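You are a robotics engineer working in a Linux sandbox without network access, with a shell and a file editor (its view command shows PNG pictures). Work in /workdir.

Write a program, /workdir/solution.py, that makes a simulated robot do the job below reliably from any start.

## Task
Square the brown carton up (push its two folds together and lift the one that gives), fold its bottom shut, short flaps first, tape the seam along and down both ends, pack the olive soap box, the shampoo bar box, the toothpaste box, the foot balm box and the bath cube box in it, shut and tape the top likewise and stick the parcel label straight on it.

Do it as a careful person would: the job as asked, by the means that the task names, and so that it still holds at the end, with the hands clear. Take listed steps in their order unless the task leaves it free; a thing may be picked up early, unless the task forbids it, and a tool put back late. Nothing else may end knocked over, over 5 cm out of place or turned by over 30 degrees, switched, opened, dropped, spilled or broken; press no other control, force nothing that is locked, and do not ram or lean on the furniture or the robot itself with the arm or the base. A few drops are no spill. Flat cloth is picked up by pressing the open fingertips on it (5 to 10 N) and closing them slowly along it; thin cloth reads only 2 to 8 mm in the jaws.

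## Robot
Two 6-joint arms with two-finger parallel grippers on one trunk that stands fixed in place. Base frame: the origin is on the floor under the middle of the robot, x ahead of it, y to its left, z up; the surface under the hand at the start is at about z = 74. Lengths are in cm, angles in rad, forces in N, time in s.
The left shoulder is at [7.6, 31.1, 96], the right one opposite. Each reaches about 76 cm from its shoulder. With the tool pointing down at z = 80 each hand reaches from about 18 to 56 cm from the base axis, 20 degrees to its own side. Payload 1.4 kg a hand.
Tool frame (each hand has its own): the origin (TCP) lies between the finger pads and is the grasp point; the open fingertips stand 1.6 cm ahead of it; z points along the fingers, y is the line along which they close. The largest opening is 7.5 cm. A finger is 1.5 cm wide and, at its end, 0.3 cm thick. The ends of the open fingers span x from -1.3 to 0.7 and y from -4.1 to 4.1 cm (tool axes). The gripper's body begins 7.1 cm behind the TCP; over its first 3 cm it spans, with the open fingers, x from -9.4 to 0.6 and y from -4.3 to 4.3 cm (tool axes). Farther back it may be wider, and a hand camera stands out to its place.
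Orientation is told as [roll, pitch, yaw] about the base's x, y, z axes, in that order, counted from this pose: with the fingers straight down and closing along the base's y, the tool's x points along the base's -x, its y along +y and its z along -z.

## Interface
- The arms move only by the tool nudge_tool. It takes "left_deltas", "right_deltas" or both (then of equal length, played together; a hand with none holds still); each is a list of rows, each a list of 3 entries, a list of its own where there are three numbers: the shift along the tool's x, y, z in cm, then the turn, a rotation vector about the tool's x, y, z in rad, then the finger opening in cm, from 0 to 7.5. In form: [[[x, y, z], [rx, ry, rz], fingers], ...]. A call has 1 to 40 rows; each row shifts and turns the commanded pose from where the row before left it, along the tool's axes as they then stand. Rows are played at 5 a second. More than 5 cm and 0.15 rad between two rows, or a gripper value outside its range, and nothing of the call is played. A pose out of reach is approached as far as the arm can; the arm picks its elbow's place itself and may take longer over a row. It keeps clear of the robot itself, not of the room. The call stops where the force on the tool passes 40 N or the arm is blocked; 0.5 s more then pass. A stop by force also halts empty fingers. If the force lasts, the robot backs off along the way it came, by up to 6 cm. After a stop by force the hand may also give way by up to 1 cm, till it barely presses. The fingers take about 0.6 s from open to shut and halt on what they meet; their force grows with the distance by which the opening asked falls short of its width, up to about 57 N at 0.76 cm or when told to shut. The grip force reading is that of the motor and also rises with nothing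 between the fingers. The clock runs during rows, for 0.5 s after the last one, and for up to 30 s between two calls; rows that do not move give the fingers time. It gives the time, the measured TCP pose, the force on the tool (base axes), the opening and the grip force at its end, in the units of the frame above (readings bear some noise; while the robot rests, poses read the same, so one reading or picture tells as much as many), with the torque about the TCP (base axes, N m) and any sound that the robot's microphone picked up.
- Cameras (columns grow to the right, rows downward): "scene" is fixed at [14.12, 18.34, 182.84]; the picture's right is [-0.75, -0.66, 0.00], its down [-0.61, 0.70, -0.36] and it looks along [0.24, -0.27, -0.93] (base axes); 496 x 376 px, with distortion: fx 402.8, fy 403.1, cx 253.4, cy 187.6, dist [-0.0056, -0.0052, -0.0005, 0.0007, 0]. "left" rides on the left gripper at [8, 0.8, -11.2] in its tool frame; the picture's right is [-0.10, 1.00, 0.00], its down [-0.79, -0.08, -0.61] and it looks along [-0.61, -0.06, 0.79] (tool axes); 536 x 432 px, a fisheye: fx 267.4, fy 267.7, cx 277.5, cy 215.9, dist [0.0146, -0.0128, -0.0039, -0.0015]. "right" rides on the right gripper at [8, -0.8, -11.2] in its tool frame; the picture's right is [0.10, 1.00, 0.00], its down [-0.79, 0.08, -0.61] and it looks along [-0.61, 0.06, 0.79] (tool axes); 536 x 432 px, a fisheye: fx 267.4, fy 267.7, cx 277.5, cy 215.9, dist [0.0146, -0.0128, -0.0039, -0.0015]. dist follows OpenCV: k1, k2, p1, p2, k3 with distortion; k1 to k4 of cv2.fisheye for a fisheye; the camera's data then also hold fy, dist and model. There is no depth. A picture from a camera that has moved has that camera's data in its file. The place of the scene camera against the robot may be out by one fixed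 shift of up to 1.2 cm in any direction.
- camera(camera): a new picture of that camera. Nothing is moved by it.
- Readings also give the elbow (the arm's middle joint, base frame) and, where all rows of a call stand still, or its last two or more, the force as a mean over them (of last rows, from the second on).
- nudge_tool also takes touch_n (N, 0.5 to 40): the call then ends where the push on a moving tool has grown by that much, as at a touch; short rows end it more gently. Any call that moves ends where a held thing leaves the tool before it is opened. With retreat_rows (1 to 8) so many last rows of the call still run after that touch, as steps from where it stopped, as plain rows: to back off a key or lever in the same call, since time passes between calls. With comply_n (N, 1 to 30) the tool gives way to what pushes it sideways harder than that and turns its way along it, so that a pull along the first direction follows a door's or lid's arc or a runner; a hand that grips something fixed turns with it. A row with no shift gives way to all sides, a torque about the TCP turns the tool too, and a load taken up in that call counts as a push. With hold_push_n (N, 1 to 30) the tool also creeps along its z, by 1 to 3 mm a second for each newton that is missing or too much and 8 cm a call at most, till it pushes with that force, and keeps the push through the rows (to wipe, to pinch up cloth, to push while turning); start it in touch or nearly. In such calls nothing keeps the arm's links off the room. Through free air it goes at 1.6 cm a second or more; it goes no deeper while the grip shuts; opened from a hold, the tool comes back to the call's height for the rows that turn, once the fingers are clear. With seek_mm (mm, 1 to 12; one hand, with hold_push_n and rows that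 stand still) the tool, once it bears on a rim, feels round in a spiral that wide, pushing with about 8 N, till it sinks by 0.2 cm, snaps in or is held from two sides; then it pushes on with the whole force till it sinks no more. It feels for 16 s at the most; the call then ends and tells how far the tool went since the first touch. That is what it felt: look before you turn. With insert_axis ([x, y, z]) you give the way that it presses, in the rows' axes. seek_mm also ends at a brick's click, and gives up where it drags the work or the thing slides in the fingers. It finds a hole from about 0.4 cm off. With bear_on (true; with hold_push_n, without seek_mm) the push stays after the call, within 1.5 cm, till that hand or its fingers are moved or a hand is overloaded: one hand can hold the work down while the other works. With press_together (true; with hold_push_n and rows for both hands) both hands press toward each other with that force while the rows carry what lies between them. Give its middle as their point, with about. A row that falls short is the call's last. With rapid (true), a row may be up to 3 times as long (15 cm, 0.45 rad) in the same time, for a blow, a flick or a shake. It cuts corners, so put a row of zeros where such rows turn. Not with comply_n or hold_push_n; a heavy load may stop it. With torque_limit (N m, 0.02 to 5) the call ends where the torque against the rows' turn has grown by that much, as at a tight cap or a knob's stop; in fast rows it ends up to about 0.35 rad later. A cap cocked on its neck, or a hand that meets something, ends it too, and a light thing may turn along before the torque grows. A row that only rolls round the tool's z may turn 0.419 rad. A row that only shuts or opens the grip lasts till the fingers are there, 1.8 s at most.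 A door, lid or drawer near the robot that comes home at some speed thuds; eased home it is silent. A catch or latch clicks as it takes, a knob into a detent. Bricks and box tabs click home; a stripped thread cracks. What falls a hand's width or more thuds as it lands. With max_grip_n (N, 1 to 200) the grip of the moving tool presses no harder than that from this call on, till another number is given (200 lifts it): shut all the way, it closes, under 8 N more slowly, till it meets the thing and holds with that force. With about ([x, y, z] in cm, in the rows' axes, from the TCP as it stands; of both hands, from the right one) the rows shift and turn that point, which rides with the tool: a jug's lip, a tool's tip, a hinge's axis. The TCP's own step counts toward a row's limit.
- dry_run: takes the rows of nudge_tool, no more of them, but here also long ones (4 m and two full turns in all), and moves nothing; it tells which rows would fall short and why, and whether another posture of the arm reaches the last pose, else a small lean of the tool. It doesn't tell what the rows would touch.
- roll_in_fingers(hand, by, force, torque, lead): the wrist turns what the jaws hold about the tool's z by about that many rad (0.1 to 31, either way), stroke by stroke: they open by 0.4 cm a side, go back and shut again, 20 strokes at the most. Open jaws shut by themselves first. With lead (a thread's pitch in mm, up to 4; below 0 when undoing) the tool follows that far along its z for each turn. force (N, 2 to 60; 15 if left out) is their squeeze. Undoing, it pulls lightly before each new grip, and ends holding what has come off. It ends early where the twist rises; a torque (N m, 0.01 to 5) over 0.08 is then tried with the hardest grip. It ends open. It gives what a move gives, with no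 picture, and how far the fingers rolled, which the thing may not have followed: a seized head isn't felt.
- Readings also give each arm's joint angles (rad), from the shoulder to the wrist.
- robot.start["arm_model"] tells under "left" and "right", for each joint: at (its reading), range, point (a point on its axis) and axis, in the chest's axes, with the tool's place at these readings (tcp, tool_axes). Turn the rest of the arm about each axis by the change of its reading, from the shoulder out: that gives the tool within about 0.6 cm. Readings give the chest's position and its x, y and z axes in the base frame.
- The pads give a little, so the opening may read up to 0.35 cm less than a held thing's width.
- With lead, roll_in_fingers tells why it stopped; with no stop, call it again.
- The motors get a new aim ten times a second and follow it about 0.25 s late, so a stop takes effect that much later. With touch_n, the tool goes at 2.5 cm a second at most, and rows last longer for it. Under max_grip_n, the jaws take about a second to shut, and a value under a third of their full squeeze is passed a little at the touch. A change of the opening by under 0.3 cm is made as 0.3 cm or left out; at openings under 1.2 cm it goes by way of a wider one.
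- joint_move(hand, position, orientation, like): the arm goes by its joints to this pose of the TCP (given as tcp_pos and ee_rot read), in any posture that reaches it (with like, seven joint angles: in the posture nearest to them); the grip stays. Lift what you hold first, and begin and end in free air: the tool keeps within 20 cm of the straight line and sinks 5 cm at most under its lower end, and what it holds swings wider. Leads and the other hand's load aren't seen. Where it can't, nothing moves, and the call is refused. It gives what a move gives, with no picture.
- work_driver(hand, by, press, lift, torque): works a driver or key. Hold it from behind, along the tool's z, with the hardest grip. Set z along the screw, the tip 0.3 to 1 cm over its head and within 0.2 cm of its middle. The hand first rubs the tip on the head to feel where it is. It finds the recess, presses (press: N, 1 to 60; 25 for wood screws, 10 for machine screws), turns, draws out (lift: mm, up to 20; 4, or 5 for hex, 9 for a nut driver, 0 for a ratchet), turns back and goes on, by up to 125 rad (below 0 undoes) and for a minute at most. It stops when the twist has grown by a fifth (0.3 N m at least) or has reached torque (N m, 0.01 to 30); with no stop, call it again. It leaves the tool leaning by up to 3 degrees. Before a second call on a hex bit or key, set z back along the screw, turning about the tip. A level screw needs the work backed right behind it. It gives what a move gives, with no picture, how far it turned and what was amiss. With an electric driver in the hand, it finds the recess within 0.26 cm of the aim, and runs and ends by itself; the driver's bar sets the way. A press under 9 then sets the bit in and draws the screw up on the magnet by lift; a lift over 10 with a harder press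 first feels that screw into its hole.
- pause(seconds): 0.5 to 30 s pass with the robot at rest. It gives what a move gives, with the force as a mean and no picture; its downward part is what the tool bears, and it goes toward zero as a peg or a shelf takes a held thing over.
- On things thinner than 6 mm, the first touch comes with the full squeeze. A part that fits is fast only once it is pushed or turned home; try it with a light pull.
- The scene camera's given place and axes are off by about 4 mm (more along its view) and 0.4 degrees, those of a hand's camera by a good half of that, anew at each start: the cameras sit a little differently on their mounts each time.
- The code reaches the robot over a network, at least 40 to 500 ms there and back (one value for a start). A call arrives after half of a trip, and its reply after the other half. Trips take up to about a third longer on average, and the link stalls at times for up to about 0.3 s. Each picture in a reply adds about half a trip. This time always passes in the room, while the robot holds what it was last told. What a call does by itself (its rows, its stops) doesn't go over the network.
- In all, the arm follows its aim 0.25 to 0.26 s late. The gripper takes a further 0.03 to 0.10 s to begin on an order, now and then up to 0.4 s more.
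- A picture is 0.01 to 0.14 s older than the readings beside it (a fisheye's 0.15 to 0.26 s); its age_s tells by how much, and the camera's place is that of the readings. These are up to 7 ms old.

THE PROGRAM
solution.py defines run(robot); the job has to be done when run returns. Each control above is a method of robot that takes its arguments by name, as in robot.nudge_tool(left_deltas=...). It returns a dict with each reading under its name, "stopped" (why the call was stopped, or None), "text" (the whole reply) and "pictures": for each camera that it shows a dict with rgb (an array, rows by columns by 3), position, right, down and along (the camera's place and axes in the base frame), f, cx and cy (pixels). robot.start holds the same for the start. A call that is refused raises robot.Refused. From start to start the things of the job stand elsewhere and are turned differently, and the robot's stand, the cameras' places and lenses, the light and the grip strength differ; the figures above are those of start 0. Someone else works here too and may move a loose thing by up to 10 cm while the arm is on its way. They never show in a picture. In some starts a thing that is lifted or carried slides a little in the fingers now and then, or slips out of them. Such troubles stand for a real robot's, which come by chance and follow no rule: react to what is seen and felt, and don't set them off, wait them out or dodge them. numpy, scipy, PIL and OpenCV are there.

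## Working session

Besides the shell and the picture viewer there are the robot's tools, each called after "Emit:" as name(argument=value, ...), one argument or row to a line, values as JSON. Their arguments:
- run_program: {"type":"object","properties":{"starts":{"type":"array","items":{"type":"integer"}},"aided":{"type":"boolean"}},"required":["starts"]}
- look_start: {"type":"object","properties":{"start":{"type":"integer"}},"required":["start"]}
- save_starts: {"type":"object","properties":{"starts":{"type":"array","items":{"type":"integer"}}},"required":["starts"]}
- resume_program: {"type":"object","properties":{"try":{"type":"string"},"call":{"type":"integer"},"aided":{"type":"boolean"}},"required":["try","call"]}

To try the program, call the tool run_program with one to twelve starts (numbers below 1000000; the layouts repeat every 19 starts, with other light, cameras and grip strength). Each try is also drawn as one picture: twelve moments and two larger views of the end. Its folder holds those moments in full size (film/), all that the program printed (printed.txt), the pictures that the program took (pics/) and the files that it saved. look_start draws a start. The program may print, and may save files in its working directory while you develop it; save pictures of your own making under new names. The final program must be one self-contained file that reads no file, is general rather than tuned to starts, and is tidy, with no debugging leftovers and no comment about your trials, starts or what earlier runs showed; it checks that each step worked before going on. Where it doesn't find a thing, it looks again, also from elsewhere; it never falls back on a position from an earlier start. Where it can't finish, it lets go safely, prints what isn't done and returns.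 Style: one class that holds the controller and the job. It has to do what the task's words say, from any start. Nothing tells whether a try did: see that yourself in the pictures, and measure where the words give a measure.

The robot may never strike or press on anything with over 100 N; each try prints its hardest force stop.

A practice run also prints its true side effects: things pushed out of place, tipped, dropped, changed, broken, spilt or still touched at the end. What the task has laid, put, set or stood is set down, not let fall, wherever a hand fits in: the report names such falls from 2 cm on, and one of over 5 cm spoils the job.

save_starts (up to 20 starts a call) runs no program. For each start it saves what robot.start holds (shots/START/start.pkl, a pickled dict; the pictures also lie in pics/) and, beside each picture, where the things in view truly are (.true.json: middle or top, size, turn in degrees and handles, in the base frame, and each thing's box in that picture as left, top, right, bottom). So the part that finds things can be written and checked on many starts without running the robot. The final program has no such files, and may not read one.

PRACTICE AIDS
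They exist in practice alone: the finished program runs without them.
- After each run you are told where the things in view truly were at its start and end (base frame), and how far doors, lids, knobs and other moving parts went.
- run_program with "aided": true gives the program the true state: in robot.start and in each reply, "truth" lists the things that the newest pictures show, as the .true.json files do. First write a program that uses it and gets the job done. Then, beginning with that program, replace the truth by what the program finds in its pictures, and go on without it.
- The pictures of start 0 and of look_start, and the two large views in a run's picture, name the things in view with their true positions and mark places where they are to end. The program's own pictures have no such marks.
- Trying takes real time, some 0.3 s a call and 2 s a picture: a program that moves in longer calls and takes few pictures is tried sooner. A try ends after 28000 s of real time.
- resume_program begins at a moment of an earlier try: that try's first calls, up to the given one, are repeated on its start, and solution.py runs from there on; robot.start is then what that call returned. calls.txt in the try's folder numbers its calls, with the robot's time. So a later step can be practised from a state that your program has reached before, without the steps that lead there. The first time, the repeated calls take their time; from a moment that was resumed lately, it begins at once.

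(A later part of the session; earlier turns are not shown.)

```bash
cd /workdir; cat src/c_motion.py
```

```text
class CartonPacker:
    """The controller of the two arms, and the job."""

    def __init__(self, robot):
        self.robot = robot
        self.last = robot.start
        self.random = np.random.default_rng(1)
        self.held = {hand: None for hand in SIDE}
        self.aim, self.sent = {}, {}
        for hand in SIDE:
            self.take_up(hand, float(self.last[hand + "_finger_gap"]))
        self.blocks = {"robot": [Block(np.array([0.0, 0.0, 80.0]), np.eye(3), np.array([15.0, 40.0, 10.0])),
                                 Block(np.array([-7.0, 0.0, 140.0]), np.eye(3), np.array([5.0, 5.0, 50.0]))]}
        self.start_job()

    # ---------------------------------------------------------------- moving the arms

    def pose(self, hand):
        """The tool's pose as it is read."""
        R = Rotation.from_euler("xyz", self.last[hand + "_ee_rot"]).as_matrix() @ TOOL_DOWN
        return np.array(self.last[hand + "_tcp_pos"], float), R

    def point(self, hand, at=TIP):
        p, R = self.pose(hand)
        return p + R @ at

    def opening(self, hand):
        return float(self.last[hand + "_finger_gap"])

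    def take_up(self, hand, gap):
        """Go on from where the hand stands."""
        self.aim[hand] = Aim(*self.pose(hand), gap, np.zeros(3), TIP)
        self.sent[hand] = self.command(hand, self.aim[hand])

    def command(self, hand, aim):
        """The pose to ask for, so that the soft joints give the aim under its push and the held weight."""
        load = self.held[hand]
        if not load and (aim.push is None or not np.any(aim.push)):
            return aim.p, aim.R
        q = inverse_kinematics(hand, aim.p, aim.R)[0]
        torque = np.zeros(6)
        if aim.push is not None:
            torque += joint_torques(hand, q, aim.p + aim.R @ (TIP if aim.at is None else aim.at), aim.push)
        if load:
            torque += joint_torques(hand, q, aim.p + aim.R @ load.centre, load.weight * UP)
        return chain(hand, q + torque / STIFFNESS)[2:]

    def felt(self, hand, at=TIP):
        """The force that the tool puts on things at its point `at`, from how far the joints have given."""
        p, R = self.pose(hand)
        q = inverse_kinematics(hand, p, R)[0]
        torque = (inverse_kinematics(hand, *self.sent[hand])[0] - q) * STIFFNESS
        load = self.held[hand]
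        if load:
            torque -= joint_torques(hand, q, p + R @ load.centre, load.weight * UP)
        trust = 1 / np.array([50.0, 50.0, 50.0, 8.0, 8.0, 8.0])
        levers = joint_torques(hand, q, p + R @ at, np.eye(3))
        return np.linalg.lstsq(levers * trust[:, None], torque * trust, rcond=None)[0]

    def completed(self, hand, path):
        """The path from the present aim on, with what each aim leaves open filled in."""
        full = [self.aim[hand]]
        for aim in [path] if isinstance(path, Aim) else path:
            before = full[-1]
            full.append(Aim(before.p if aim.p is None else np.asarray(aim.p, float),
                            before.R if aim.R is None else aim.R,
                            before.gap if aim.gap is None else aim.gap,
                            np.zeros(3) if aim.push is None else np.asarray(aim.push, float),
                            before.at if aim.at is None else aim.at))
        return full

    @staticmethod
    def between(a, b, t):
        R = blended(a.R, b.R, t)
        point = (1 - t) * (a.p + a.R @ b.at) + t * (b.p + b.R @ b.at)
        return Aim(point - R @ b.at, R, b.gap, (1 - t) * a.push + t * b.push, b.at)

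    def move(self, left=None, right=None, step=3.0, turn=0.11, rest=0, **options):
        """Takes one hand or both through their aims, leg by leg together."""
        paths = {hand: self.completed(hand, path) for hand, path in (("left", left), ("right", right))
                 if path is not None}
        legs = max(len(path) for path in paths.values()) - 1
        counts = np.ones(legs, int)
        for hand, path in paths.items():
            path += [path[-1]] * (legs + 1 - len(path))
            poses = [self.sent[hand]] + [self.command(hand, aim) for aim in path[1:]]
            for k, (a, b) in enumerate(zip(poses, poses[1:])):
                size = max(np.linalg.norm(b[0] - a[0]) / step, np.linalg.norm(rotvec(a[1].T @ b[1])) / turn)
                counts[k] = max(counts[k], int(np.ceil(size - 1e-6)))
        rows = {}
        for hand, path in paths.items():
            aims = [self.between(a, b, (k + 1) / n) for a, b, n in zip(path, path[1:], counts) for k in range(n)]
            rows[hand] = [(aim, self.command(hand, aim)) for aim in aims + [aims[-1]] * rest]
            p, R = (np.array([pose[k] for _, pose in rows[hand]]) for k in (0, 1))
            if inverse_kinematics(hand, p, R)[1].min() < -0.005:
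                raise Trouble(f"the {hand} arm does not reach far enough")
        for first in range(0, int(counts.sum()) + rest, 40):
            if self.play({hand: r[first:first + 40] for hand, r in rows.items()}, options):
                return False
        return True

    def play(self, rows, options):
        """One call of the robot. Tells whether it ended early."""
        deltas = {}
        for hand, steps in rows.items():
            p, R = self.sent[hand]
            deltas[hand + "_deltas"] = []
            for aim, (next_p, next_R) in steps:
                shift, twist = R.T @ (next_p - p), rotvec(R.T @ next_R)
                shift *= min(1.0, 4.95 / max(np.linalg.norm(shift), 1e-9))
                twist *= min(1.0, 0.149 / max(np.linalg.norm(twist), 1e-9))
                deltas[hand + "_deltas"].append([shift.tolist(), twist.tolist(), float(aim.gap)])
                p, R = p + R @ shift, R @ Rotation.from_rotvec(twist).as_matrix()
            self.aim[hand], self.sent[hand] = steps[-1][0], (p, R)
        self.last = self.robot.nudge_tool(**deltas, **options)
        short = "out of reach" in self.last["text"]
        if short or self.last["stopped"]:
            for hand in rows:
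                self.take_up(hand, self.aim[hand].gap)
        if short:
            raise Trouble("a move fell short: " + re.search(r".*out of reach.*", self.last["text"]).group())
        return bool(self.last["stopped"])

    def wait(self, seconds):
        self.last = self.robot.pause(seconds=seconds)

    def fingers(self, hand, gap, rest=3, **options):
        self.move(**{hand: self.aim[hand]._replace(gap=gap)}, rest=rest, **options)

    def shifted(self, hand, by, gap=None):
        """The present aim, shifted and without its push."""
        return Aim(self.aim[hand].p + by, self.aim[hand].R, gap)

    # ---------------------------------------------------------------- keeping clear of things

    def tool_balls(self, hand, gap=None):
        load = self.held[hand]
        if load:
            return np.vstack([hand_balls(self.opening(hand)), load.balls])
        return hand_balls(self.aim[hand].gap if gap is None else gap)

    def joints(self, hand):
        return inverse_kinematics(hand, self.aim[hand].p, self.aim[hand].R)[0]

    @staticmethod
    def joints_at(hand, aims):
        return inverse_kinematics(hand, np.array([aim.p for aim in aims]), np.array([aim.R for aim in aims]))[0]

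    def arms_apart(self, hand, q, other_q, gap=None, other_gap=None):
        mine, my_radii = arm_balls(hand, q, self.tool_balls(hand, gap))
        its, its_radii = arm_balls(OTHER[hand], other_q, self.tool_balls(OTHER[hand], other_gap))
        squares = (dot(mine, mine)[..., :, None] + dot(its, its)[..., None, :]
                   - 2 * mine @ np.swapaxes(its, -1, -2))
        return (np.sqrt(np.maximum(squares, 0)) - my_radii[:, None] - its_radii).min((-1, -2)) - 1.5

    def clearance(self, hand, q, gap=None, ignore=()):
        """The least distance of the arm at these joint angles from the table, the things and the robot."""
        centres, radii = arm_balls(hand, q, self.tool_balls(hand, gap))
        distance = np.full(centres.shape[:-1], 99.0) if "table" in ignore else centres[..., 2] - TABLE
        for name, blocks in self.blocks.items():
            if name not in ignore:
                for block in blocks:
                    distance = np.minimum(distance, block_distance(block, centres))
        least = (distance - radii).min(-1)
        own = np.linalg.norm(centres[..., 13:, None, :] - centres[..., None, :8, :], axis=-1)
        least = np.minimum(least, (own - radii[13:, None] - radii[:8]).min((-1, -2)) + 1.0)
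        if "arm" not in ignore:
            least = np.minimum(least, self.arms_apart(hand, q, self.joints(OTHER[hand]), gap))
        return least

    def rate(self, hand, aims, ignore=(), gap=None):
        """How well the arm reaches all these aims (rad), and how clear it keeps there (cm)."""
        p, R = np.array([aim.p for aim in aims]), np.array([aim.R for aim in aims])
        q, reach = inverse_kinematics(hand, p, R)
        reach = reach.min()
        if len(q) > 1 and np.abs(np.diff(q[:, 3:], axis=0)).max() > 2.0:
            reach = -1.0
        if reach < 0.02:
            return reach, -99.0
        if any(aim.push is not None for aim in aims):
            poses = [self.command(hand, aim) for aim in aims]
            reach = min(reach, inverse_kinematics(hand, *(np.array(x) for x in zip(*poses)))[1].min())
        return reach, self.clearance(hand, q, aims[0].gap if gap is None else gap, ignore).min()

    def ranked(self, hand, plan, options, ignore=(), need=0.3, enough=2.5, count=1):
        """The options whose aims, as `plan` gives them, cost least, are well reached and keep clear."""
        found = []
        for cost, option in options:
            if len(found) == count and -cost <= found[-1][0]:
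                break
            aims = plan(hand, *option)
            reach, clear = self.rate(hand, aims, ignore)
            if reach > 0.03 and clear >= need:
                found.append((-cost - 4 * max(0.25 - reach, 0) - 0.5 * max(enough - clear, 0), option, aims))
                found = sorted(found, key=lambda f: -f[0])[:count]
        return found

    def choose(self, hands, plan, options, what, **rules):
        """The best hand and option."""
        found = [(score, hand, option) for hand in hands
                 for score, option, _ in self.ranked(hand, plan, options, **rules)]
        if not found:
            raise Trouble(f"there is no way to {what}")
        print("   choose", what, [(round(f[0], 2), *f[1:]) for f in found])  #dbg
        return max(found, key=lambda f: f[0])[1:]

    def choose_pair(self, plan, options, what, ignore=(), count=12, **rules):
        """An option for each hand, such that the arms keep apart while they go through them together."""
        found = {hand: [(score, option, self.joints_at(hand, aims), aims[0].gap) for score, option, aims in
                        self.ranked(hand, plan, options, (*ignore, "arm"), count=count, **rules)] for hand in SIDE}
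        best, best_score = None, -np.inf
        for left, right in itertools.product(found["left"], found["right"]):
            if left[0] + right[0] > best_score:
                apart = self.arms_apart("left", left[2], right[2], left[3], right[3]).min()
                score = left[0] + right[0] - 0.5 * max(2.0 - apart, 0)
                if apart > 0 and score > best_score:
                    best, best_score = {"left": left[1], "right": right[1]}, score
        if not best:
            raise Trouble(f"there is no way to {what}")
        print("   pair", what, round(best_score, 2), best, [F(self.rate(h, plan(h, *best[h]), (*ignore, "arm")), 2) for h in SIDE])  #dbg
        return best

    def route(self, hand, goal, gap, ignore):
        """Joint angles of a free way from where the arm is to the goal."""
        start = self.joints(hand)
        at_ends = self.clearance(hand, np.array([start, goal]), gap, ignore)

        def line(a, b):
            return np.linspace(a, b, int(np.abs(b - a).max() / 0.04) + 2)

        def free(a, b):
            q = line(a, b)
            off = np.abs(q[:, None] - np.array([start, goal])).max(-1)
            need = np.minimum(3.0, (at_ends - 0.3 + 4 * off).min(-1))
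            return bool(np.all(self.clearance(hand, q, gap, ignore) >= need))

        if free(start, goal):
            return line(start, goal)
        low = np.maximum(LIMITS[:, 0] + 0.05, [-1.6, -0.9, 0.3, -9, 0.3, -9])
        high = np.minimum(LIMITS[:, 1] - 0.05, [1.3, 1.2, 2.4, 9, 2.8, 9])
        trees = [[(start, None)], [(goal, None)]]
        for k in range(1500):
            tree, facing = trees[k % 2], trees[1 - k % 2]
            target = self.random.uniform(low, high)
            if k % 4 < 2:
                near = tree[self.random.integers(len(tree))][0]
                target = np.clip(near + self.random.normal([0, -0.25, -0.1, 0.1, 0, 0], 0.25), low, high)
            parent = min(tree, key=lambda node: np.linalg.norm(node[0] - target))
            q = parent[0] + (target - parent[0]) * min(1.0, 0.7 / np.linalg.norm(target - parent[0]))
            if not free(parent[0], q):
                continue
            tree.append((q, parent))
            across = min(facing, key=lambda node: np.linalg.norm(node[0] - q))
            if free(q, across[0]):
                halves = []
                for node in (tree[-1], across)[::1 if k % 2 == 0 else -1]:
                    halves.append([])
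                    while node:
                        halves[-1].append(node[0])
                        node = node[1]
                way = np.vstack([line(a, b)[:-1] for a, b in itertools.pairwise(halves[0][::-1] + halves[1])] + [goal])
                for _ in range(30):
                    a, b = sorted(self.random.integers(len(way), size=2))
                    if b > a + 2 and free(way[a], way[b]):
                        way = np.vstack([way[:a], line(way[a], way[b]), way[b + 1:]])
                return way
        raise Trouble(f"the {hand} arm finds no free way")

    def paced(self, hand, way, count=None):
        """So many joint angles along a way that the tool goes evenly, a row each."""
        p, R = chain(hand, way)[2:]
        turns = np.linalg.norm(rotvec(np.swapaxes(R[:-1], 1, 2) @ R[1:]), axis=1)
        sizes = np.maximum.reduce([np.linalg.norm(np.diff(p, axis=0), axis=1) / 3.8, turns / 0.125,
                                   np.abs(np.diff(way, axis=0)).max(1) / 0.2])
        gone = np.concatenate([[0], np.cumsum(sizes + 1e-6)])
        marks = np.linspace(0, gone[-1], (count or int(gone[-1]) + 1) + 1)[1:]
        return np.column_stack([np.interp(marks, gone, angles) for angles in way.T])

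    def travel(self, left=None, right=None, ignore=(), rest=0):
        """Takes one hand or both through free air to their aims."""
        aims = {hand: self.completed(hand, aim)[-1] for hand, aim in (("left", left), ("right", right))
                if aim is not None}
        goals = {}
        for hand, aim in aims.items():
            goals[hand], reach = inverse_kinematics(hand, aim.p, aim.R)
            if reach < 0:
                raise Trouble(f"the {hand} arm does not reach far enough")
        gaps = {hand: max(aim.gap, self.aim[hand].gap) for hand, aim in aims.items()}
        both = len(aims) == 2
        ways = {hand: self.route(hand, goals[hand], gaps[hand], tuple(ignore) + ("arm",) * both) for hand in aims}
        count = max(len(self.paced(hand, way)) for hand, way in ways.items())
        ways = {hand: self.paced(hand, way, count) for hand, way in ways.items()}
        if both:
            apart = self.arms_apart("left", ways["left"], ways["right"])
            if apart.min() < min(3.0, apart[0] - 0.3, apart[-1] - 0.3):
                order = sorted(aims, key=lambda h: -self.arms_apart(h, goals[h], self.joints(OTHER[h])))
                for hand in order:
                    self.travel(**{hand: aims[hand]}, ignore=ignore, rest=rest)
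                return
        paths = {hand: [Aim(p, R, aims[hand].gap, None, np.zeros(3)) for p, R in zip(*chain(hand, way)[2:])]
                 for hand, way in ways.items()}
        if not self.move(**paths, step=4.9, turn=0.148, rest=rest):
            raise Trouble("an arm met something on its way")

    def park(self, *hands):
        self.travel(**{hand: Aim(*chain(hand, PARKED)[2:]) for hand in hands or SIDE})

    def look_from(self, hands, target, distances, azimuths, elevations, gap=None):
        """Brings a hand's camera to where it looks at a point, from so far, that side and so high."""
        def plan(hand, far, azimuth, elevation, roll):
            toward = -heading(azimuth) * np.cos(np.radians(elevation)) - UP * np.sin(np.radians(elevation))
            R = frame(toward, heading(azimuth + 90)) @ turned(UP, roll) @ turned([0, 1, 0], 17)
            return [fingertip(target - far * toward, R, gap, None, np.array([8.0, 0.8 * SIDE[hand], -11.2]))]

        options = choices(*([(0.2 * k, value) for k, value in enumerate(values)]
                            for values in (distances, azimuths, elevations)), graded(range(0, 360, 45)))
        hand, option = self.choose(hands, plan, options, "look at a thing", need=1.5, enough=3.5)
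        self.travel(**{hand: plan(hand, *option)[0]}, rest=2)
        return hand
```

```bash
cd /workdir; cat src/e_job.py; cat src/f_flaps.py
```

```text
    # ---------------------------------------------------------------- squaring and turning the carton

    def start_job(self):
        self.carton = None

    def note(self, tube):
        """Takes the carton to be there and in that shape."""
        self.carton, parts = tube, panels(tube)
        spread = (corners(parts) - tube.centre) @ tube.R
        low, high = spread.min(0), spread.max(0)
        self.blocks.update({"carton": [Block(tube.centre + tube.R @ (low + high) / 2, tube.R, (high - low) / 2)],
                            "walls": parts[:8], "short flaps": parts[8::2], "long flaps": parts[9::2]})

    def square_up(self):
        """Pushes the two folds together, lifts the right one and bends the walls up."""
        flat = self.carton
        u = flat.R[:, 0]
        v = np.cross(UP, u)
        fold = {hand: np.array([*(flat.centre - 19.5 * side * u)[:2], TABLE]) for hand, side in SIDE.items()}

        def prop(out, z=0.0, push=None, lean=30):
            return fingertip(fold["left"] - out * u + z * UP, leaning(u, lean, -v), 0.0, push)

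        def lifter(out, z, push=None, lean=18):
            return fingertip(fold["right"] + out * u + z * UP, leaning(-u, lean, -v), 0.0, push)

        def arc(angle, press, drive=3.0, radius=16.1):
            spoke = turned(v, -angle) @ u
            return lifter(radius * spoke @ u - 16.1, 0.3 + radius * spoke[2], drive * np.cross(spoke, v) - press * spoke)

        def bend(*steps):
            aims = [arc(*step) for step in steps]
            self.move(left=[prop(0, 0, max(-aim.push @ u, 2) * u - 1.5 * UP, np.interp(step[0], [55, 85], [30, 39]))
                            for step, aim in zip(steps, aims)], right=aims, step=1.5)

        def span():
            return np.linalg.norm(self.point("left") - self.point("right"))

        self.travel(left=prop(2.5, 4), right=lifter(2.5, 4))
        for height, lean, force in ((0.72, 18, 24), (0.3, -12, 27), (0.85, 18, 27), (0.55, 18, 30), (0.0, -12, 30)):
            self.move(left=[prop(2.3, 0.5), prop(2.3, 0, -2 * UP)],
                      right=[lifter(2.3, 0.5, None, lean), lifter(2.3, 0, -2 * UP, lean)], step=1.5)
            z = self.point("right")[2] - TABLE + height
            asked = z + 0.5
            for _ in range(3 if height else 0):
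                self.move(right=lifter(2.3, asked, None, lean))
                error = self.point("right")[2] - TABLE - z
                if abs(error) < 0.08:
                    break
                asked -= error
            self.move(left=[prop(0, 0, -1.5 * UP), prop(0, 0, 6 * u - 1.5 * UP)],
                      right=[lifter(0, z, None, lean), lifter(0, z, -6 * u, lean)], step=0.8)
            apart = span()
            for hand in SIDE:
                fold[hand] += (self.point(hand) - fold[hand]) @ u * u
            self.move(left=[prop(0, 0, f * u - 1.5 * UP) for f in (12, force)],
                      right=[lifter(-0.2, z + h, -f * unit(39 * u + h * UP), lean) for f, h in ((12, 2), (force, 3.5))],
                      step=1.5, rest=2)
            self.dbg("pop")  #dbg
            bend((25, 16, 1.5), (40, 10, 2.5))
            print("   span", F([apart, span()]))  #dbg
            if span() < apart - 1.2:
                break
            self.move(left=[prop(0, 0, 8 * u), prop(0, 0, 4 * u), prop(2, 1)],
                      right=[lifter(-0.3, 4, -8 * u), lifter(0, 0.6, -4 * u), lifter(2, 1.5)], step=1.5)
        else:
            raise Trouble("the carton does not open")
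        bend((55, 8), (70, 8), (82, 8), (94, 8))
        self.wait(5)
        self.dbg("up")  #dbg
        bend((80, 4, 1.5), (65, 2, 0.5), (50, 0, 0), (40, 0, 0, 17.5))
        self.move(left=[prop(2, 0.5), prop(5, 6)], right=self.shifted("right", 4 * u + 3 * UP))
        centre = (fold["left"] + fold["right"]) / 2 + WIDE * (np.cos(np.radians(50)) - 1) * u
        self.note(on_table(flat._replace(centre=centre, shear=50.0)))

    def stand_up(self, place, yaw):
        """Takes the lying carton by the upper flap that is next to be shut, and stands it with that flap on top."""
        start = self.carton
        upper = 1 if start.R[2, 1] > 0 else 3
        crease, out = side_of(start, upper)
        axis = start.R[:, 2]
        hinge = np.cross(axis, UP)

        def carried(t, bend, lift, swing):
            R = turned(UP, t * swing) @ turned(hinge, bend + (90 - bend) * t) @ start.R
            return on_table(start._replace(centre=(1 - t) * start.centre + t * np.array([*place[:2], 0.0]), R=R), lift)

        ways = {}

        def plan(hand, along, sweep, bend, side, swing):
            spot = crease + along * hinge + 5.7 * axis
            R = frame(turned(out, sweep) @ -axis, side * hinge)
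            if (bend, swing) not in ways:
                ways[bend, swing] = [carried(t, bend, 1.6, swing) for t in np.linspace(0, 1, 7)]
                ways[bend, swing].append(carried(1, bend, -0.2, swing))
            first = Aim(spot, turned(hinge, bend) @ R, 4.5)
            aims = [Aim(tube.centre + tube.R @ start.R.T @ (spot - start.centre), tube.R @ start.R.T @ R, 0.0)
                    for tube in ways[bend, swing]]
            return [first._replace(p=spot - 6 * first.R[:, 2]), first, *aims, Aim(aims[-1].p + 4 * UP, aims[-1].R, 3.0)]

        swing = wrapped(yaw - bearing(start.R[:, 0]), 180)
        options = choices(graded((-7, -3.5, 0, 3.5, 7), (start.centre - crease) @ hinge, 15),
                          graded(range(-45, 46, 15), 0, 150), graded((10, 20, 30), 10, 40), graded((1, -1)),
                          graded((swing, swing - np.copysign(180, swing)), 0, 200))
        hand, option = self.choose(SIDE, plan, options, "stand the carton up", ignore=CARTON)
        aims = plan(hand, *option)
        self.travel(**{hand: aims[0]})
        self.move(**{hand: aims[1]}, step=2.0)
        self.fingers(hand, 0.0, max_grip_n=30)
        self.dbg("gripped", hand)  #dbg
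        self.move(**{hand: aims[2:-2]}, step=2.5, turn=0.09)
        self.dbg("turned", hand)  #dbg
        self.move(**{hand: aims[-2]}, step=0.8)
        self.dbg("down", hand)  #dbg
        self.fingers(hand, 3.0)
        self.move(**{hand: aims[-1]}, step=2.0)
        self.note(carried(1, 0, 0, option[-1]))

    def ends(self, tube, first=0):
        """Which of two facing sides of the carton each hand is to work on."""
        leftmost = max((first, first + 2), key=lambda k: side_of(tube, k)[0][1])
        return {"left": leftmost, "right": (leftmost + 2) % 4}

    def lead_by_flaps(self, short, *legs):
        """Takes the standing carton by two facing flaps through stages, and rests after each leg but the last."""
        start, stages = self.carton, [tube for leg in legs for tube in leg]
        sides = self.ends(stages[len(stages) // 2 - 1], 0 if short else 1)

        def plan(hand, side, sweep, bend, offset):
            def grasp(tube, gap, back=0.0):
                crease, (out, along, up) = side_of(tube, sides[hand])[0], flap_of(tube, sides[hand], -bend).R.T
                R = turned(along, 1.4 * back * (bend > 0)) @ turned(out, sweep) @ frame(-up, side * along)
                return Aim(crease + offset * along + 5.8 * up - bend * 0.1 * (gap > 0) * out + back * UP, R, gap)

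            return [grasp(start, 4.5, 4.8), grasp(start, 4.5), *(grasp(tube, 0.0) for tube in stages),
                    grasp(stages[-1], 3.2), grasp(stages[-1], 3.2, 4.8)]

        options = choices(graded((1, -1)), graded(range(-50, 51, 10), 0, 60), graded((0, 5, 10, 15), 0, 20),
                          graded((0,) if short else (-7, -3.5, 0, 3.5, 7), 0, 30))
        chosen = self.choose_pair(plan, options, "take the carton by its flaps", CARTON)
        aims = {hand: iter(plan(hand, *chosen[hand])) for hand in SIDE}

        def following(count):
            return {hand: list(itertools.islice(aims[hand], count)) for hand in SIDE}

        self.travel(**following(1))
        self.move(**following(1), step=2.0)
        self.move(**{hand: self.aim[hand]._replace(gap=0.0) for hand in SIDE}, rest=4, max_grip_n=45)
        self.dbg("gripped", *SIDE)  #dbg
        for leg in legs:
            self.move(**following(len(leg)), step=2.0, turn=0.08)
            self.dbg("led", *SIDE)  #dbg
            if leg is not legs[-1]:
                self.wait(10)
        self.move(**following(1), rest=2)
        self.move(**following(1), step=2.0)
        self.note(stages[-1])

    def on_the_way(self, place, yaw, t, shear):
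        """The standing carton, so far on its way to a place."""
        start = self.carton
        return start._replace(centre=(1 - t) * start.centre + t * np.array([*place, start.centre[2]]), shear=shear,
                              R=turned(UP, t * wrapped(yaw - bearing(start.R[:, 0]), 180)) @ start.R)

    def shear_square(self, place, yaw):
        """Bends the standing carton past square, so that it stays square, and sets it there."""
        shear = self.carton.shear
        most = 138 if shear < 90 else 65
        past = [self.on_the_way(place, yaw - 0.35 * (angle - 90), 1, angle) for angle in np.linspace(90, most, 3)]
        self.lead_by_flaps(True, [self.on_the_way(place, yaw, 0.5, (shear + 90) / 2), *past], past[1::-1])

    def swing_round(self, place, yaw):
        self.lead_by_flaps(False, [self.on_the_way(place, yaw, t, 90.0) for t in (0.25, 0.5, 0.75, 1)])

    def tip_over(self, shift):
        """Lays the standing carton on its side: the left hand pushes, the right one stops its foot and lets it down."""
        _, d, n = self.seam()
        start = self.carton._replace(R=self.carton.R * [1, -1, -1], shut=True, flaps=(0, 0, 0, 0))
        half, height = WIDE + CARD, 2 * HINGE[1] + FLAP + CARD / 2
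        foot = np.array([*start.centre[:2], TABLE]) + (shift - half) * n

        def tipped(angle):
            turn = turned(d, -angle)
            return start._replace(centre=foot + turn @ (start.centre + shift * n - foot), R=turn @ start.R)

        def stop(hand, spin, lean, sweep):
            R = tilted(spin, lean, sweep, n)
            return [fingertip(foot + along * n + z * UP, R, 0.0)
                    for along, z in ((-shift - 3.5, 4.0), (-shift - 2, 1.6), (-0.3, 1.6), (-4, 3.0))]

        def tip(hand, option, angle, off=0.0):
            spot = ((2 * half + 0.3 + off) * n + (height - 2.0) * UP if hand == "left" else
                    (2 * half - 4.5) * n + (height + 1.8 + off) * UP)
            return fingertip(foot + turned(d, -angle) @ spot, tilted(*option, -SIDE[hand] * n), 0.0)

        def plan(hand, *option):
            return [tip(hand, option, angle, 1.5) for angle in
                    ((0, 20, 35, 50, 50, 50) if hand == "left" else (20, 20, 35, 50, 70, 90))]

        options = choices(graded(range(0, 360, 30)), graded(range(20, 71, 10), 50, 80), graded(range(-45, 46, 15), 0, 90))
        self.blocks["walls"] = [panels(tipped(17))[k] for k in range(12)]
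        stopping = stop("right", *self.choose(["right"], lambda *o: stop(*o)[2:], options, "stop the carton's foot",
                                              ignore=("carton", "short flaps", "long flaps"), need=-0.5, enough=0.5)[1])
        self.note(self.carton)
        chosen = self.choose_pair(plan, options, "tip the carton", CARTON, count=20)

        def both(*angles):
            return {hand: [tip(hand, chosen[hand], angle) for angle in angles] for hand in SIDE}

        self.travel(left=tip("left", chosen["left"], 0, 3.0), right=stopping[0])
        self.move(right=stopping[1:3], step=1.2)
        self.dbg("slid", "right")  #dbg
        self.move(left=both(0, 7, 14, 19)["left"], step=1.0)
        self.dbg("tilted", *SIDE)  #dbg
        self.note(tipped(19))
        self.move(right=stopping[3], step=2.0)
        self.travel(right=tip("right", chosen["right"], 19, 2.0), ignore=("carton",))
        self.move(**both(*range(22, 51, 7)), step=1.2)
        self.dbg("over", *SIDE)  #dbg
        self.move(right=both(58, 66, 74, 82, 90)["right"], step=1.2)
        self.dbg("down", *SIDE)  #dbg
        self.move(left=self.shifted("left", 4 * UP + 2 * n), right=tip("right", chosen["right"], 88, 4.0))
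        self.note(on_table(tipped(90)))

    # ---------------------------------------------------------------- shutting and taping

    def at_flap(self, k, posture, bent, push=0.0, off=0.0, along=0.0):
        """The aim that has the shut fingertips on the outside of a flap that is bent in so far."""
        spin, lean, sweep = posture
        crease, out = side_of(self.carton, k)
        flap = flap_of(self.carton, k, bent).R
        R = tilted(spin, min(lean, 171 - bent), sweep * np.interp(bent, [60, 130], [1, 0.3]), -out)
        radius = np.interp(bent, [0, 70], [6.3, 5.4]) if k % 2 else 6.3
        edge = TIP + np.array([0.75, 0.3, 0.0]) * np.clip(-5 * flap[:, 0] @ R, -1, 1)
        spot = crease + radius * flap[:, 2] + (0.2 + off) * flap[:, 0] + along * self.seam()[1]
        return fingertip(spot, R, 0.0, -push * flap[:, 0], edge)

    def folding(self, angles):
        """Flaps that go through these angles, for each side its own, as obstacles that give way to the fingertips."""
        ways = [[flap_of(self.carton, k, bent) for bent in way] for k, way in angles.items()]
        return [Block(np.array([[flap.centre - 2.0 * flap.R[:, 0]] for flap in way]),
                      np.array([flap.R for flap in way]), way[0].half) for way in ways]

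    def shut_short_flaps(self, **last):
        """Pushes the short flaps in and creases them, each hand to its last angle."""
        tube, sides = self.carton, self.ends(self.carton)

        def way(hand, count):
            return np.minimum(np.linspace(0, max(last.values()), count), last[hand])

        def plan(hand, *posture):
            return [self.at_flap(sides[hand], posture, 0, 0, 3.0),
                    *(self.at_flap(sides[hand], posture, bent, 4.5) for bent in way(hand, 6))]

        self.blocks["short flaps"] = self.folding({sides[hand]: [0, *way(hand, 6)] for hand in SIDE})
        try:
            chosen = self.choose_pair(plan, FLAP_POSTURES, "fold the short flaps", ("carton", "walls", *BOXES),
                                      need=1.0, enough=2.0, count=20)
        finally:
            self.note(tube)

        def both(steps):
            return {hand: [self.at_flap(sides[hand], chosen[hand], *step) for step in steps(hand)] for hand in SIDE}

        self.travel(**both(lambda hand: [(0, 0, 3.0)]))
        self.move(**both(lambda hand: [(bent, min(4.5, bent / 5)) for bent in way(hand, 12)]), step=1.3)
        self.dbg("pushed", *SIDE)  #dbg
        self.wait(10)
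        self.move(**both(lambda hand: [(last[hand] - back, 0, off) for back, off in
                                       ((12, 0), (30, 0), (45, 0), (58, 0), (60, 2))]), step=2.0)
        flaps = {sides[hand]: 0.75 * (last[hand] - 25) for hand in SIDE}
        self.note(tube._replace(flaps=tuple(flaps.get(k, 0) for k in range(4))))

    def pin_short_flap(self):
        """Presses the right short flap onto the boxes, hard enough to hold the carton still. Gives the way back."""
        top, d, across = self.seam()

        def plan(_, *posture):
            return [fingertip(top + along * d - 2.3 * across + z * UP, tilted(*posture, d), 0.0, -push * UP)
                    for along, z, push in ((-13, 6, 0), (-8.6, 4, 0), (-8.6, 0, 8), (-8.6, -1.2, 22))]

        self.blocks["long flaps"] += [flap_of(self.carton, self.ends(self.carton, 1)["left"], bent) for bent in (25, 50, 70, 90)]
        options = choices(graded(range(0, 360, 15)), graded(range(-20, 21, 10), 10, 100), graded(range(-20, 21, 10), 0, 50))
        aims = plan("right", *self.choose(["right"], plan, options, "hold the short flap down",
                                          ignore=("carton", "walls", "short flaps", *BOXES), enough=1.5)[1])
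        self.travel(right=aims[0])
        self.move(right=aims[1:], step=1.5)
        self.dbg("pinned", "right")  #dbg
        return aims[1::-1]

    def shut_long_flaps(self):
        """Pushes the long flaps in: together, or the far one first while a short flap that stands up is held down."""
        tube, sides = self.carton, self.ends(self.carton, 1)
        steps = [(0, 0, 3.0), (0, 0, 0), (4, 4, 0), (10, 7, 0), *((bent, 9, 0) for bent in range(20, 91, 10)), (90, 15, 0)]
        back = [(75, 0, 0), (55, 0, 0), (45, 0, 2)]

        def aims(hand, option, part):
            return [self.at_flap(sides[hand], option[1], *step, option[0]) for step in part]

        def plan(hand, *option):
            return aims(hand, option, steps[:1] + steps[1::2])

        def choice(hands, alongs):
            self.blocks["long flaps"] = self.folding({sides[hand]: [0] + [s[0] for s in steps[1::2]] for hand in hands})
            options, ignore = choices(alongs, FLAP_POSTURES), ("carton", "walls", "short flaps", *BOXES)
            try:
                if len(hands) == 2:
                    return self.choose_pair(plan, options, "fold the long flaps", ignore, need=1.0, enough=2.0, count=20)
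                return dict([self.choose(hands, plan, options, "fold a long flap", ignore=ignore, enough=2.0)])
            finally:
                self.note(self.carton)

        def reached(hand):
            crease, out = side_of(tube, sides[hand])
            spoke = self.point(hand, self.aim[hand].at) - crease
            print("      ", hand, "r", F(np.hypot(spoke @ out, spoke[2])), "angle", F(np.degrees(np.arctan2(0.2 - spoke @ out, spoke[2]))))  #dbg
            return np.degrees(np.arctan2(0.2 - spoke @ out, spoke[2]))

        def push(chosen):
            self.travel(**{hand: aims(hand, option, steps[:1]) for hand, option in chosen.items()})
            part, bent, more = steps[1:4], 0.0, 0.0
            while bent < 70:
                self.move(**{hand: aims(hand, option, part) for hand, option in chosen.items()}, step=1.5)
                self.dbg("pushing", *chosen)  #dbg
                before, bent = bent, np.mean([reached(hand) for hand in chosen])
                more += 2.0 * (bent < before + 9)
                if more > 8:
                    raise Trouble("a long flap does not go in")
                part = [(min(bent + 18, 90), 7 + bent / 25 + more, 0)]
            self.move(**{hand: aims(hand, option, steps[-2:]) for hand, option in chosen.items()}, step=1.5)
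            self.dbg("pushed", *SIDE)  #dbg
            return chosen

        if tube.shut:
            away = self.pin_short_flap()
            chosen = push(choice(["left"], graded((-4, -2, 0), -4, 6)))
            self.note(tube._replace(flaps=tuple(0 if k == sides["right"] else 90 for k in range(4))))
            self.move(right=away, step=2.5)
            chosen.update(push(choice(["right"], graded((-4, -2, 0), chosen["left"][0], 6))))
        else:
            chosen = push(choice(SIDE, graded((0,))))
        self.wait(2)
        self.move(**{hand: aims(hand, option, back) for hand, option in chosen.items()}, step=2.0)
        self.note(tube._replace(flaps=(90, 50, 90, 50)))

    def seam(self):
        """The middle of the shut carton's top, the way along the seam toward the left, and the way across it."""
        d = self.carton.R[:, 0] * np.sign(self.carton.R[1, 0])
        return self.carton.centre + (HINGE[1] + CARD / 2) * UP, d, np.cross(d, UP)

    def hold_seam(self):
        """Presses both long flaps down with the left hand's two fingers."""
        top, d, _ = self.seam()

        def plan(hand, slant):
            return [fingertip(top + 7.5 * d + z * UP, leaning(-d, slant, d), gap, -push * UP, np.array([0.4, 0.0, 1.6]))
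                    for z, gap, push in ((9, 7.5, 0), (4.5, 7.5, 0), (2.8, 6.6, 8), (0.1, 5.6, 16))]

        option = self.choose(["left"], plan, choices(graded(range(0, 51, 10), 30, 40)), "hold the flaps down",
                             ignore=CARTON)[1]
        aims = plan("left", *option)
        self.travel(left=aims[0], ignore=("carton",))
        self.move(left=aims[1:], step=1.2, rest=2)
        self.note(self.carton._replace(flaps=(90, 90, 90, 90)))

    def gun_aim(self, centre, R, gap=0.0, push=None):
        hold = frame(turned([0, 1, 0], -18) @ -UP, AHEAD)
        return Aim(centre + R @ GUN_GRIP, R @ hold, gap, push, hold.T @ (GUN_ROLLER - GUN_GRIP))

    def swung_gun(self, by, gap, z=0.0):
        """The aim at the gun's handle when the gun is turned on the spot from where it lay."""
        gun, turn = self.gun_home, turned(UP, by)
        pivot = gun.centre + 4 * gun.R[:, 0]
        return self.gun_aim(pivot + turn @ (gun.centre - pivot) + z * UP, turn @ gun.R, gap)

    def take_gun(self):
        self.gun_home = self.blocks["gun"][0]

        def plan(hand, by):
            first = self.swung_gun(0, 7.5)._replace(R=self.swung_gun(by, 0).R)
            return [first._replace(p=first.p + 8 * UP), first, self.swung_gun(by, 7.5), self.swung_gun(by, 7.5, 8)]

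        by, = self.choose(["right"], plan, choices(graded(range(0, 46, 2), 0, 15)), "take the tape gun",
                          ignore=("gun", "table"))[1]
        aims = plan("right", by)
        self.travel(right=aims[0])
        self.move(right=aims[1], step=2.0)
        self.move(right=[self.swung_gun(by, 7.5 - 0.07 * (40 - min(by, 40))), self.swung_gun(by, 3.2)],
                  step=1.0, rest=1, max_grip_n=200)
        self.fingers("right", 0.0)
        self.dbg("gun", "right")  #dbg
        hold = self.gun_aim(np.zeros(3), np.eye(3))
        balls = [(x, -1.66, 0, 1.8) for x in (-14, -11.5, -9)] + [(14.15, -4.8, z, 1.2) for z in (-1.7, 0, 1.7)]
        balls += [(*(np.array([3.7, 1.05, 0]) + 2.6 * heading(a)), 2.8) for a in range(0, 360, 60)]
        balls = np.array(balls + [(10.5, -3.3, z, 1.6) for z in (-1.4, 1.4)])
        balls[:, :3] = (balls[:, :3] - hold.p) @ hold.R
        self.held["right"] = Load(balls, (np.array([1.0, 0.0, -0.3]) - hold.p) @ hold.R, 4.5)
        self.gun_turn = by
        del self.blocks["gun"]
        self.move(right=self.swung_gun(by, 0.0, 8), step=2.0)

    def return_gun(self):
        by = self.gun_turn
        self.travel(right=self.swung_gun(by, 0.0, 7))
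        self.move(right=[self.swung_gun(by, 0.0, 1.5)], step=2.0)
        self.move(right=self.swung_gun(by, 0.0)._replace(push=-5.5 * UP), step=0.5)
        self.held["right"] = None
        self.move(right=self.swung_gun(by, 0.0))
        self.fingers("right", 7.5)
        if by > 8:
            back = self.swung_gun(0, 7.5)._replace(R=self.aim["right"].R)
            self.move(right=back._replace(p=back.p + 2.3 * self.gun_home.R[:, 1]), step=1.2)
            self.move(right=back)
        self.move(right=self.shifted("right", 8 * UP))
        self.blocks["gun"] = [self.gun_home]

    def roller(self, along, height, lean, forward=0.0, down=0.0, aside=0.0):
        """The aim that has the gun's roller there at the seam, its handle leaning forward, with that push."""
        top, d, across = self.seam()
        R = turned(d, 3.5) @ turned(across, -lean) @ np.column_stack([-UP, -d, -across])
        spot = top + along * d + height * UP + (aside + self.roller_offset) * across
        return self.gun_aim(spot - R @ GUN_ROLLER, R, 0.0, forward * d - down * UP)

    def roll(self, *steps, step=1.5):
        """Takes the roller through these steps. Gives where it is then read: along the seam and over the top."""
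        self.move(right=[self.roller(*s) for s in steps], step=step, turn=0.08)
        self.dbg_roller(steps[-1])  #dbg
        top, d, _ = self.seam()
        off = self.point("right", self.aim["right"].at) - top
        return off @ d, off[2]

    def side_hold(self):
        """Aims for the left hand to press on the carton's top from the side, out of the gun's way."""
        top, d, across = self.seam()

        def plan(hand, along, spin, lean, sweep):
            R = tilted(spin, lean, sweep, -across)
            return [fingertip(top + along * d + 6.3 * across + z * UP, R, 0.0, -push * UP)
                    for z, push in ((3, 0), (0, 16))]

        later = self.joints_at("right", [self.roller(*s) for s in ((-2, 1.2, -5), (4, 1.2, 20), (10, 1.2, 42),
                                                                  (13, -6, 50), (19, -6, 35))])
        options = choices(graded((-3, 0, 3), 0, 20), graded(range(0, 360, 45)), graded(range(0, 46, 15), 30, 100),
                          graded(range(-45, 46, 15), 0, 100))
        found = self.ranked("left", plan, options, (*CARTON, "arm"), count=60)
        if not found:
            raise Trouble("there is no way to hold the carton for the tape")
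        return max(found, key=lambda f: f[0] + min(2.5, self.arms_apart(
            "right", later, self.joints_at("left", f[2])[1], None, 0.0).min()))[2]

    def tape(self):
        """Lays one strip up the right end, along the seam and down the left end, and pulls it off there."""
        d = self.seam()[1]
        end, leg = LONG + CARD + 1.2, 7.0
        self.roller_offset = 0.0
        steady = self.side_hold()
        self.travel(right=self.roller(-end - 3.5, 4, 8))
        self.hold_seam()
        self.dbg("hold", "left")  #dbg
        self.roll((-8, 4, -5), step=2.5)
        self.dbg_pictures()  #dbg
        _, level = self.roll((-8, 3.5, -5, 0, 0, -5.5), (-8, 1.2, -5, 0, 3, -5.5))
        self.roll((-8, level + 2, -5, 0, 0, -5.5), (-end - 3.5, level + 2, 6), (-end - 3.5, level - leg, -5), step=2.0)
        wall, _ = self.roll((-end, level - leg, -5), (-end, level - leg, -5, 4.5))
        self.dbg_pictures()  #dbg
        _, z = self.roll((wall, level - leg, -5, 7), (wall, level - 3.3, -5, 7, -1))
        self.roll((wall, 2 * level - 5.3 - z, -5, 6.5, -1))
        self.roll((wall, level - 2, -5, 0.8))
        for over in (0.7, 1.4, 2.1):
            along, z = self.roll((wall, level + over, -5, 0.5, -0.5), (wall + 2, level + over, -5, 0, -0.5))
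            if along > wall + 1.4:
                break
        else:
            raise Trouble("the roller does not get onto the carton")
        self.roll((along, level, -5, 0.3, 2), (along, level, -5, 0.5, 9))
        self.roll((wall + 9.5, level, -5, 1.5, 12))
        self.dbg_pictures()  #dbg
        self.move(left=self.shifted("left", 3 * UP + 1 * d))
        self.travel(left=steady[0]._replace(gap=0.0))
        self.move(left=steady[1], step=1.2)
        self.dbg("steady", "left")  #dbg
        far = wall + 2 * end
        self.roll((far - 10, level, 20, 1.5, 10), (far - 5.5, level, 42, 1, 9), step=2.0)
        self.dbg_pictures()  #dbg
        _, level = self.roll((far - 4, level, 50, 1, 7.5))
        for along in np.arange(far - 2.4, far + 3.5, 0.8):
            wall, z = self.roll((along, level, 50, 1, 7))
            if z < level - 1.2:
                break
        else:
            raise Trouble("the roller does not get off the carton")
        self.roll((wall, z, 50), (wall, level - 2.6, 50))
        wall, _ = self.roll((wall - 1.5, level - 2.6, 50, -3, 0.8))
        self.roll((wall, level - 2.4, 50, -5, 0.8), (wall, level - leg - 0.6, 50, -5, 1))
        self.dbg_pictures()  #dbg
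        self.roll((wall, level - leg, 50), (wall + 1.5, level - leg, 40))
        for out in (3, 5, 7, 9, 11):
            self.roll((wall + out, level - leg + 0.3 * out, 30))
            if "snap" in self.last["text"]:
                break
        self.move(left=steady[0])
```

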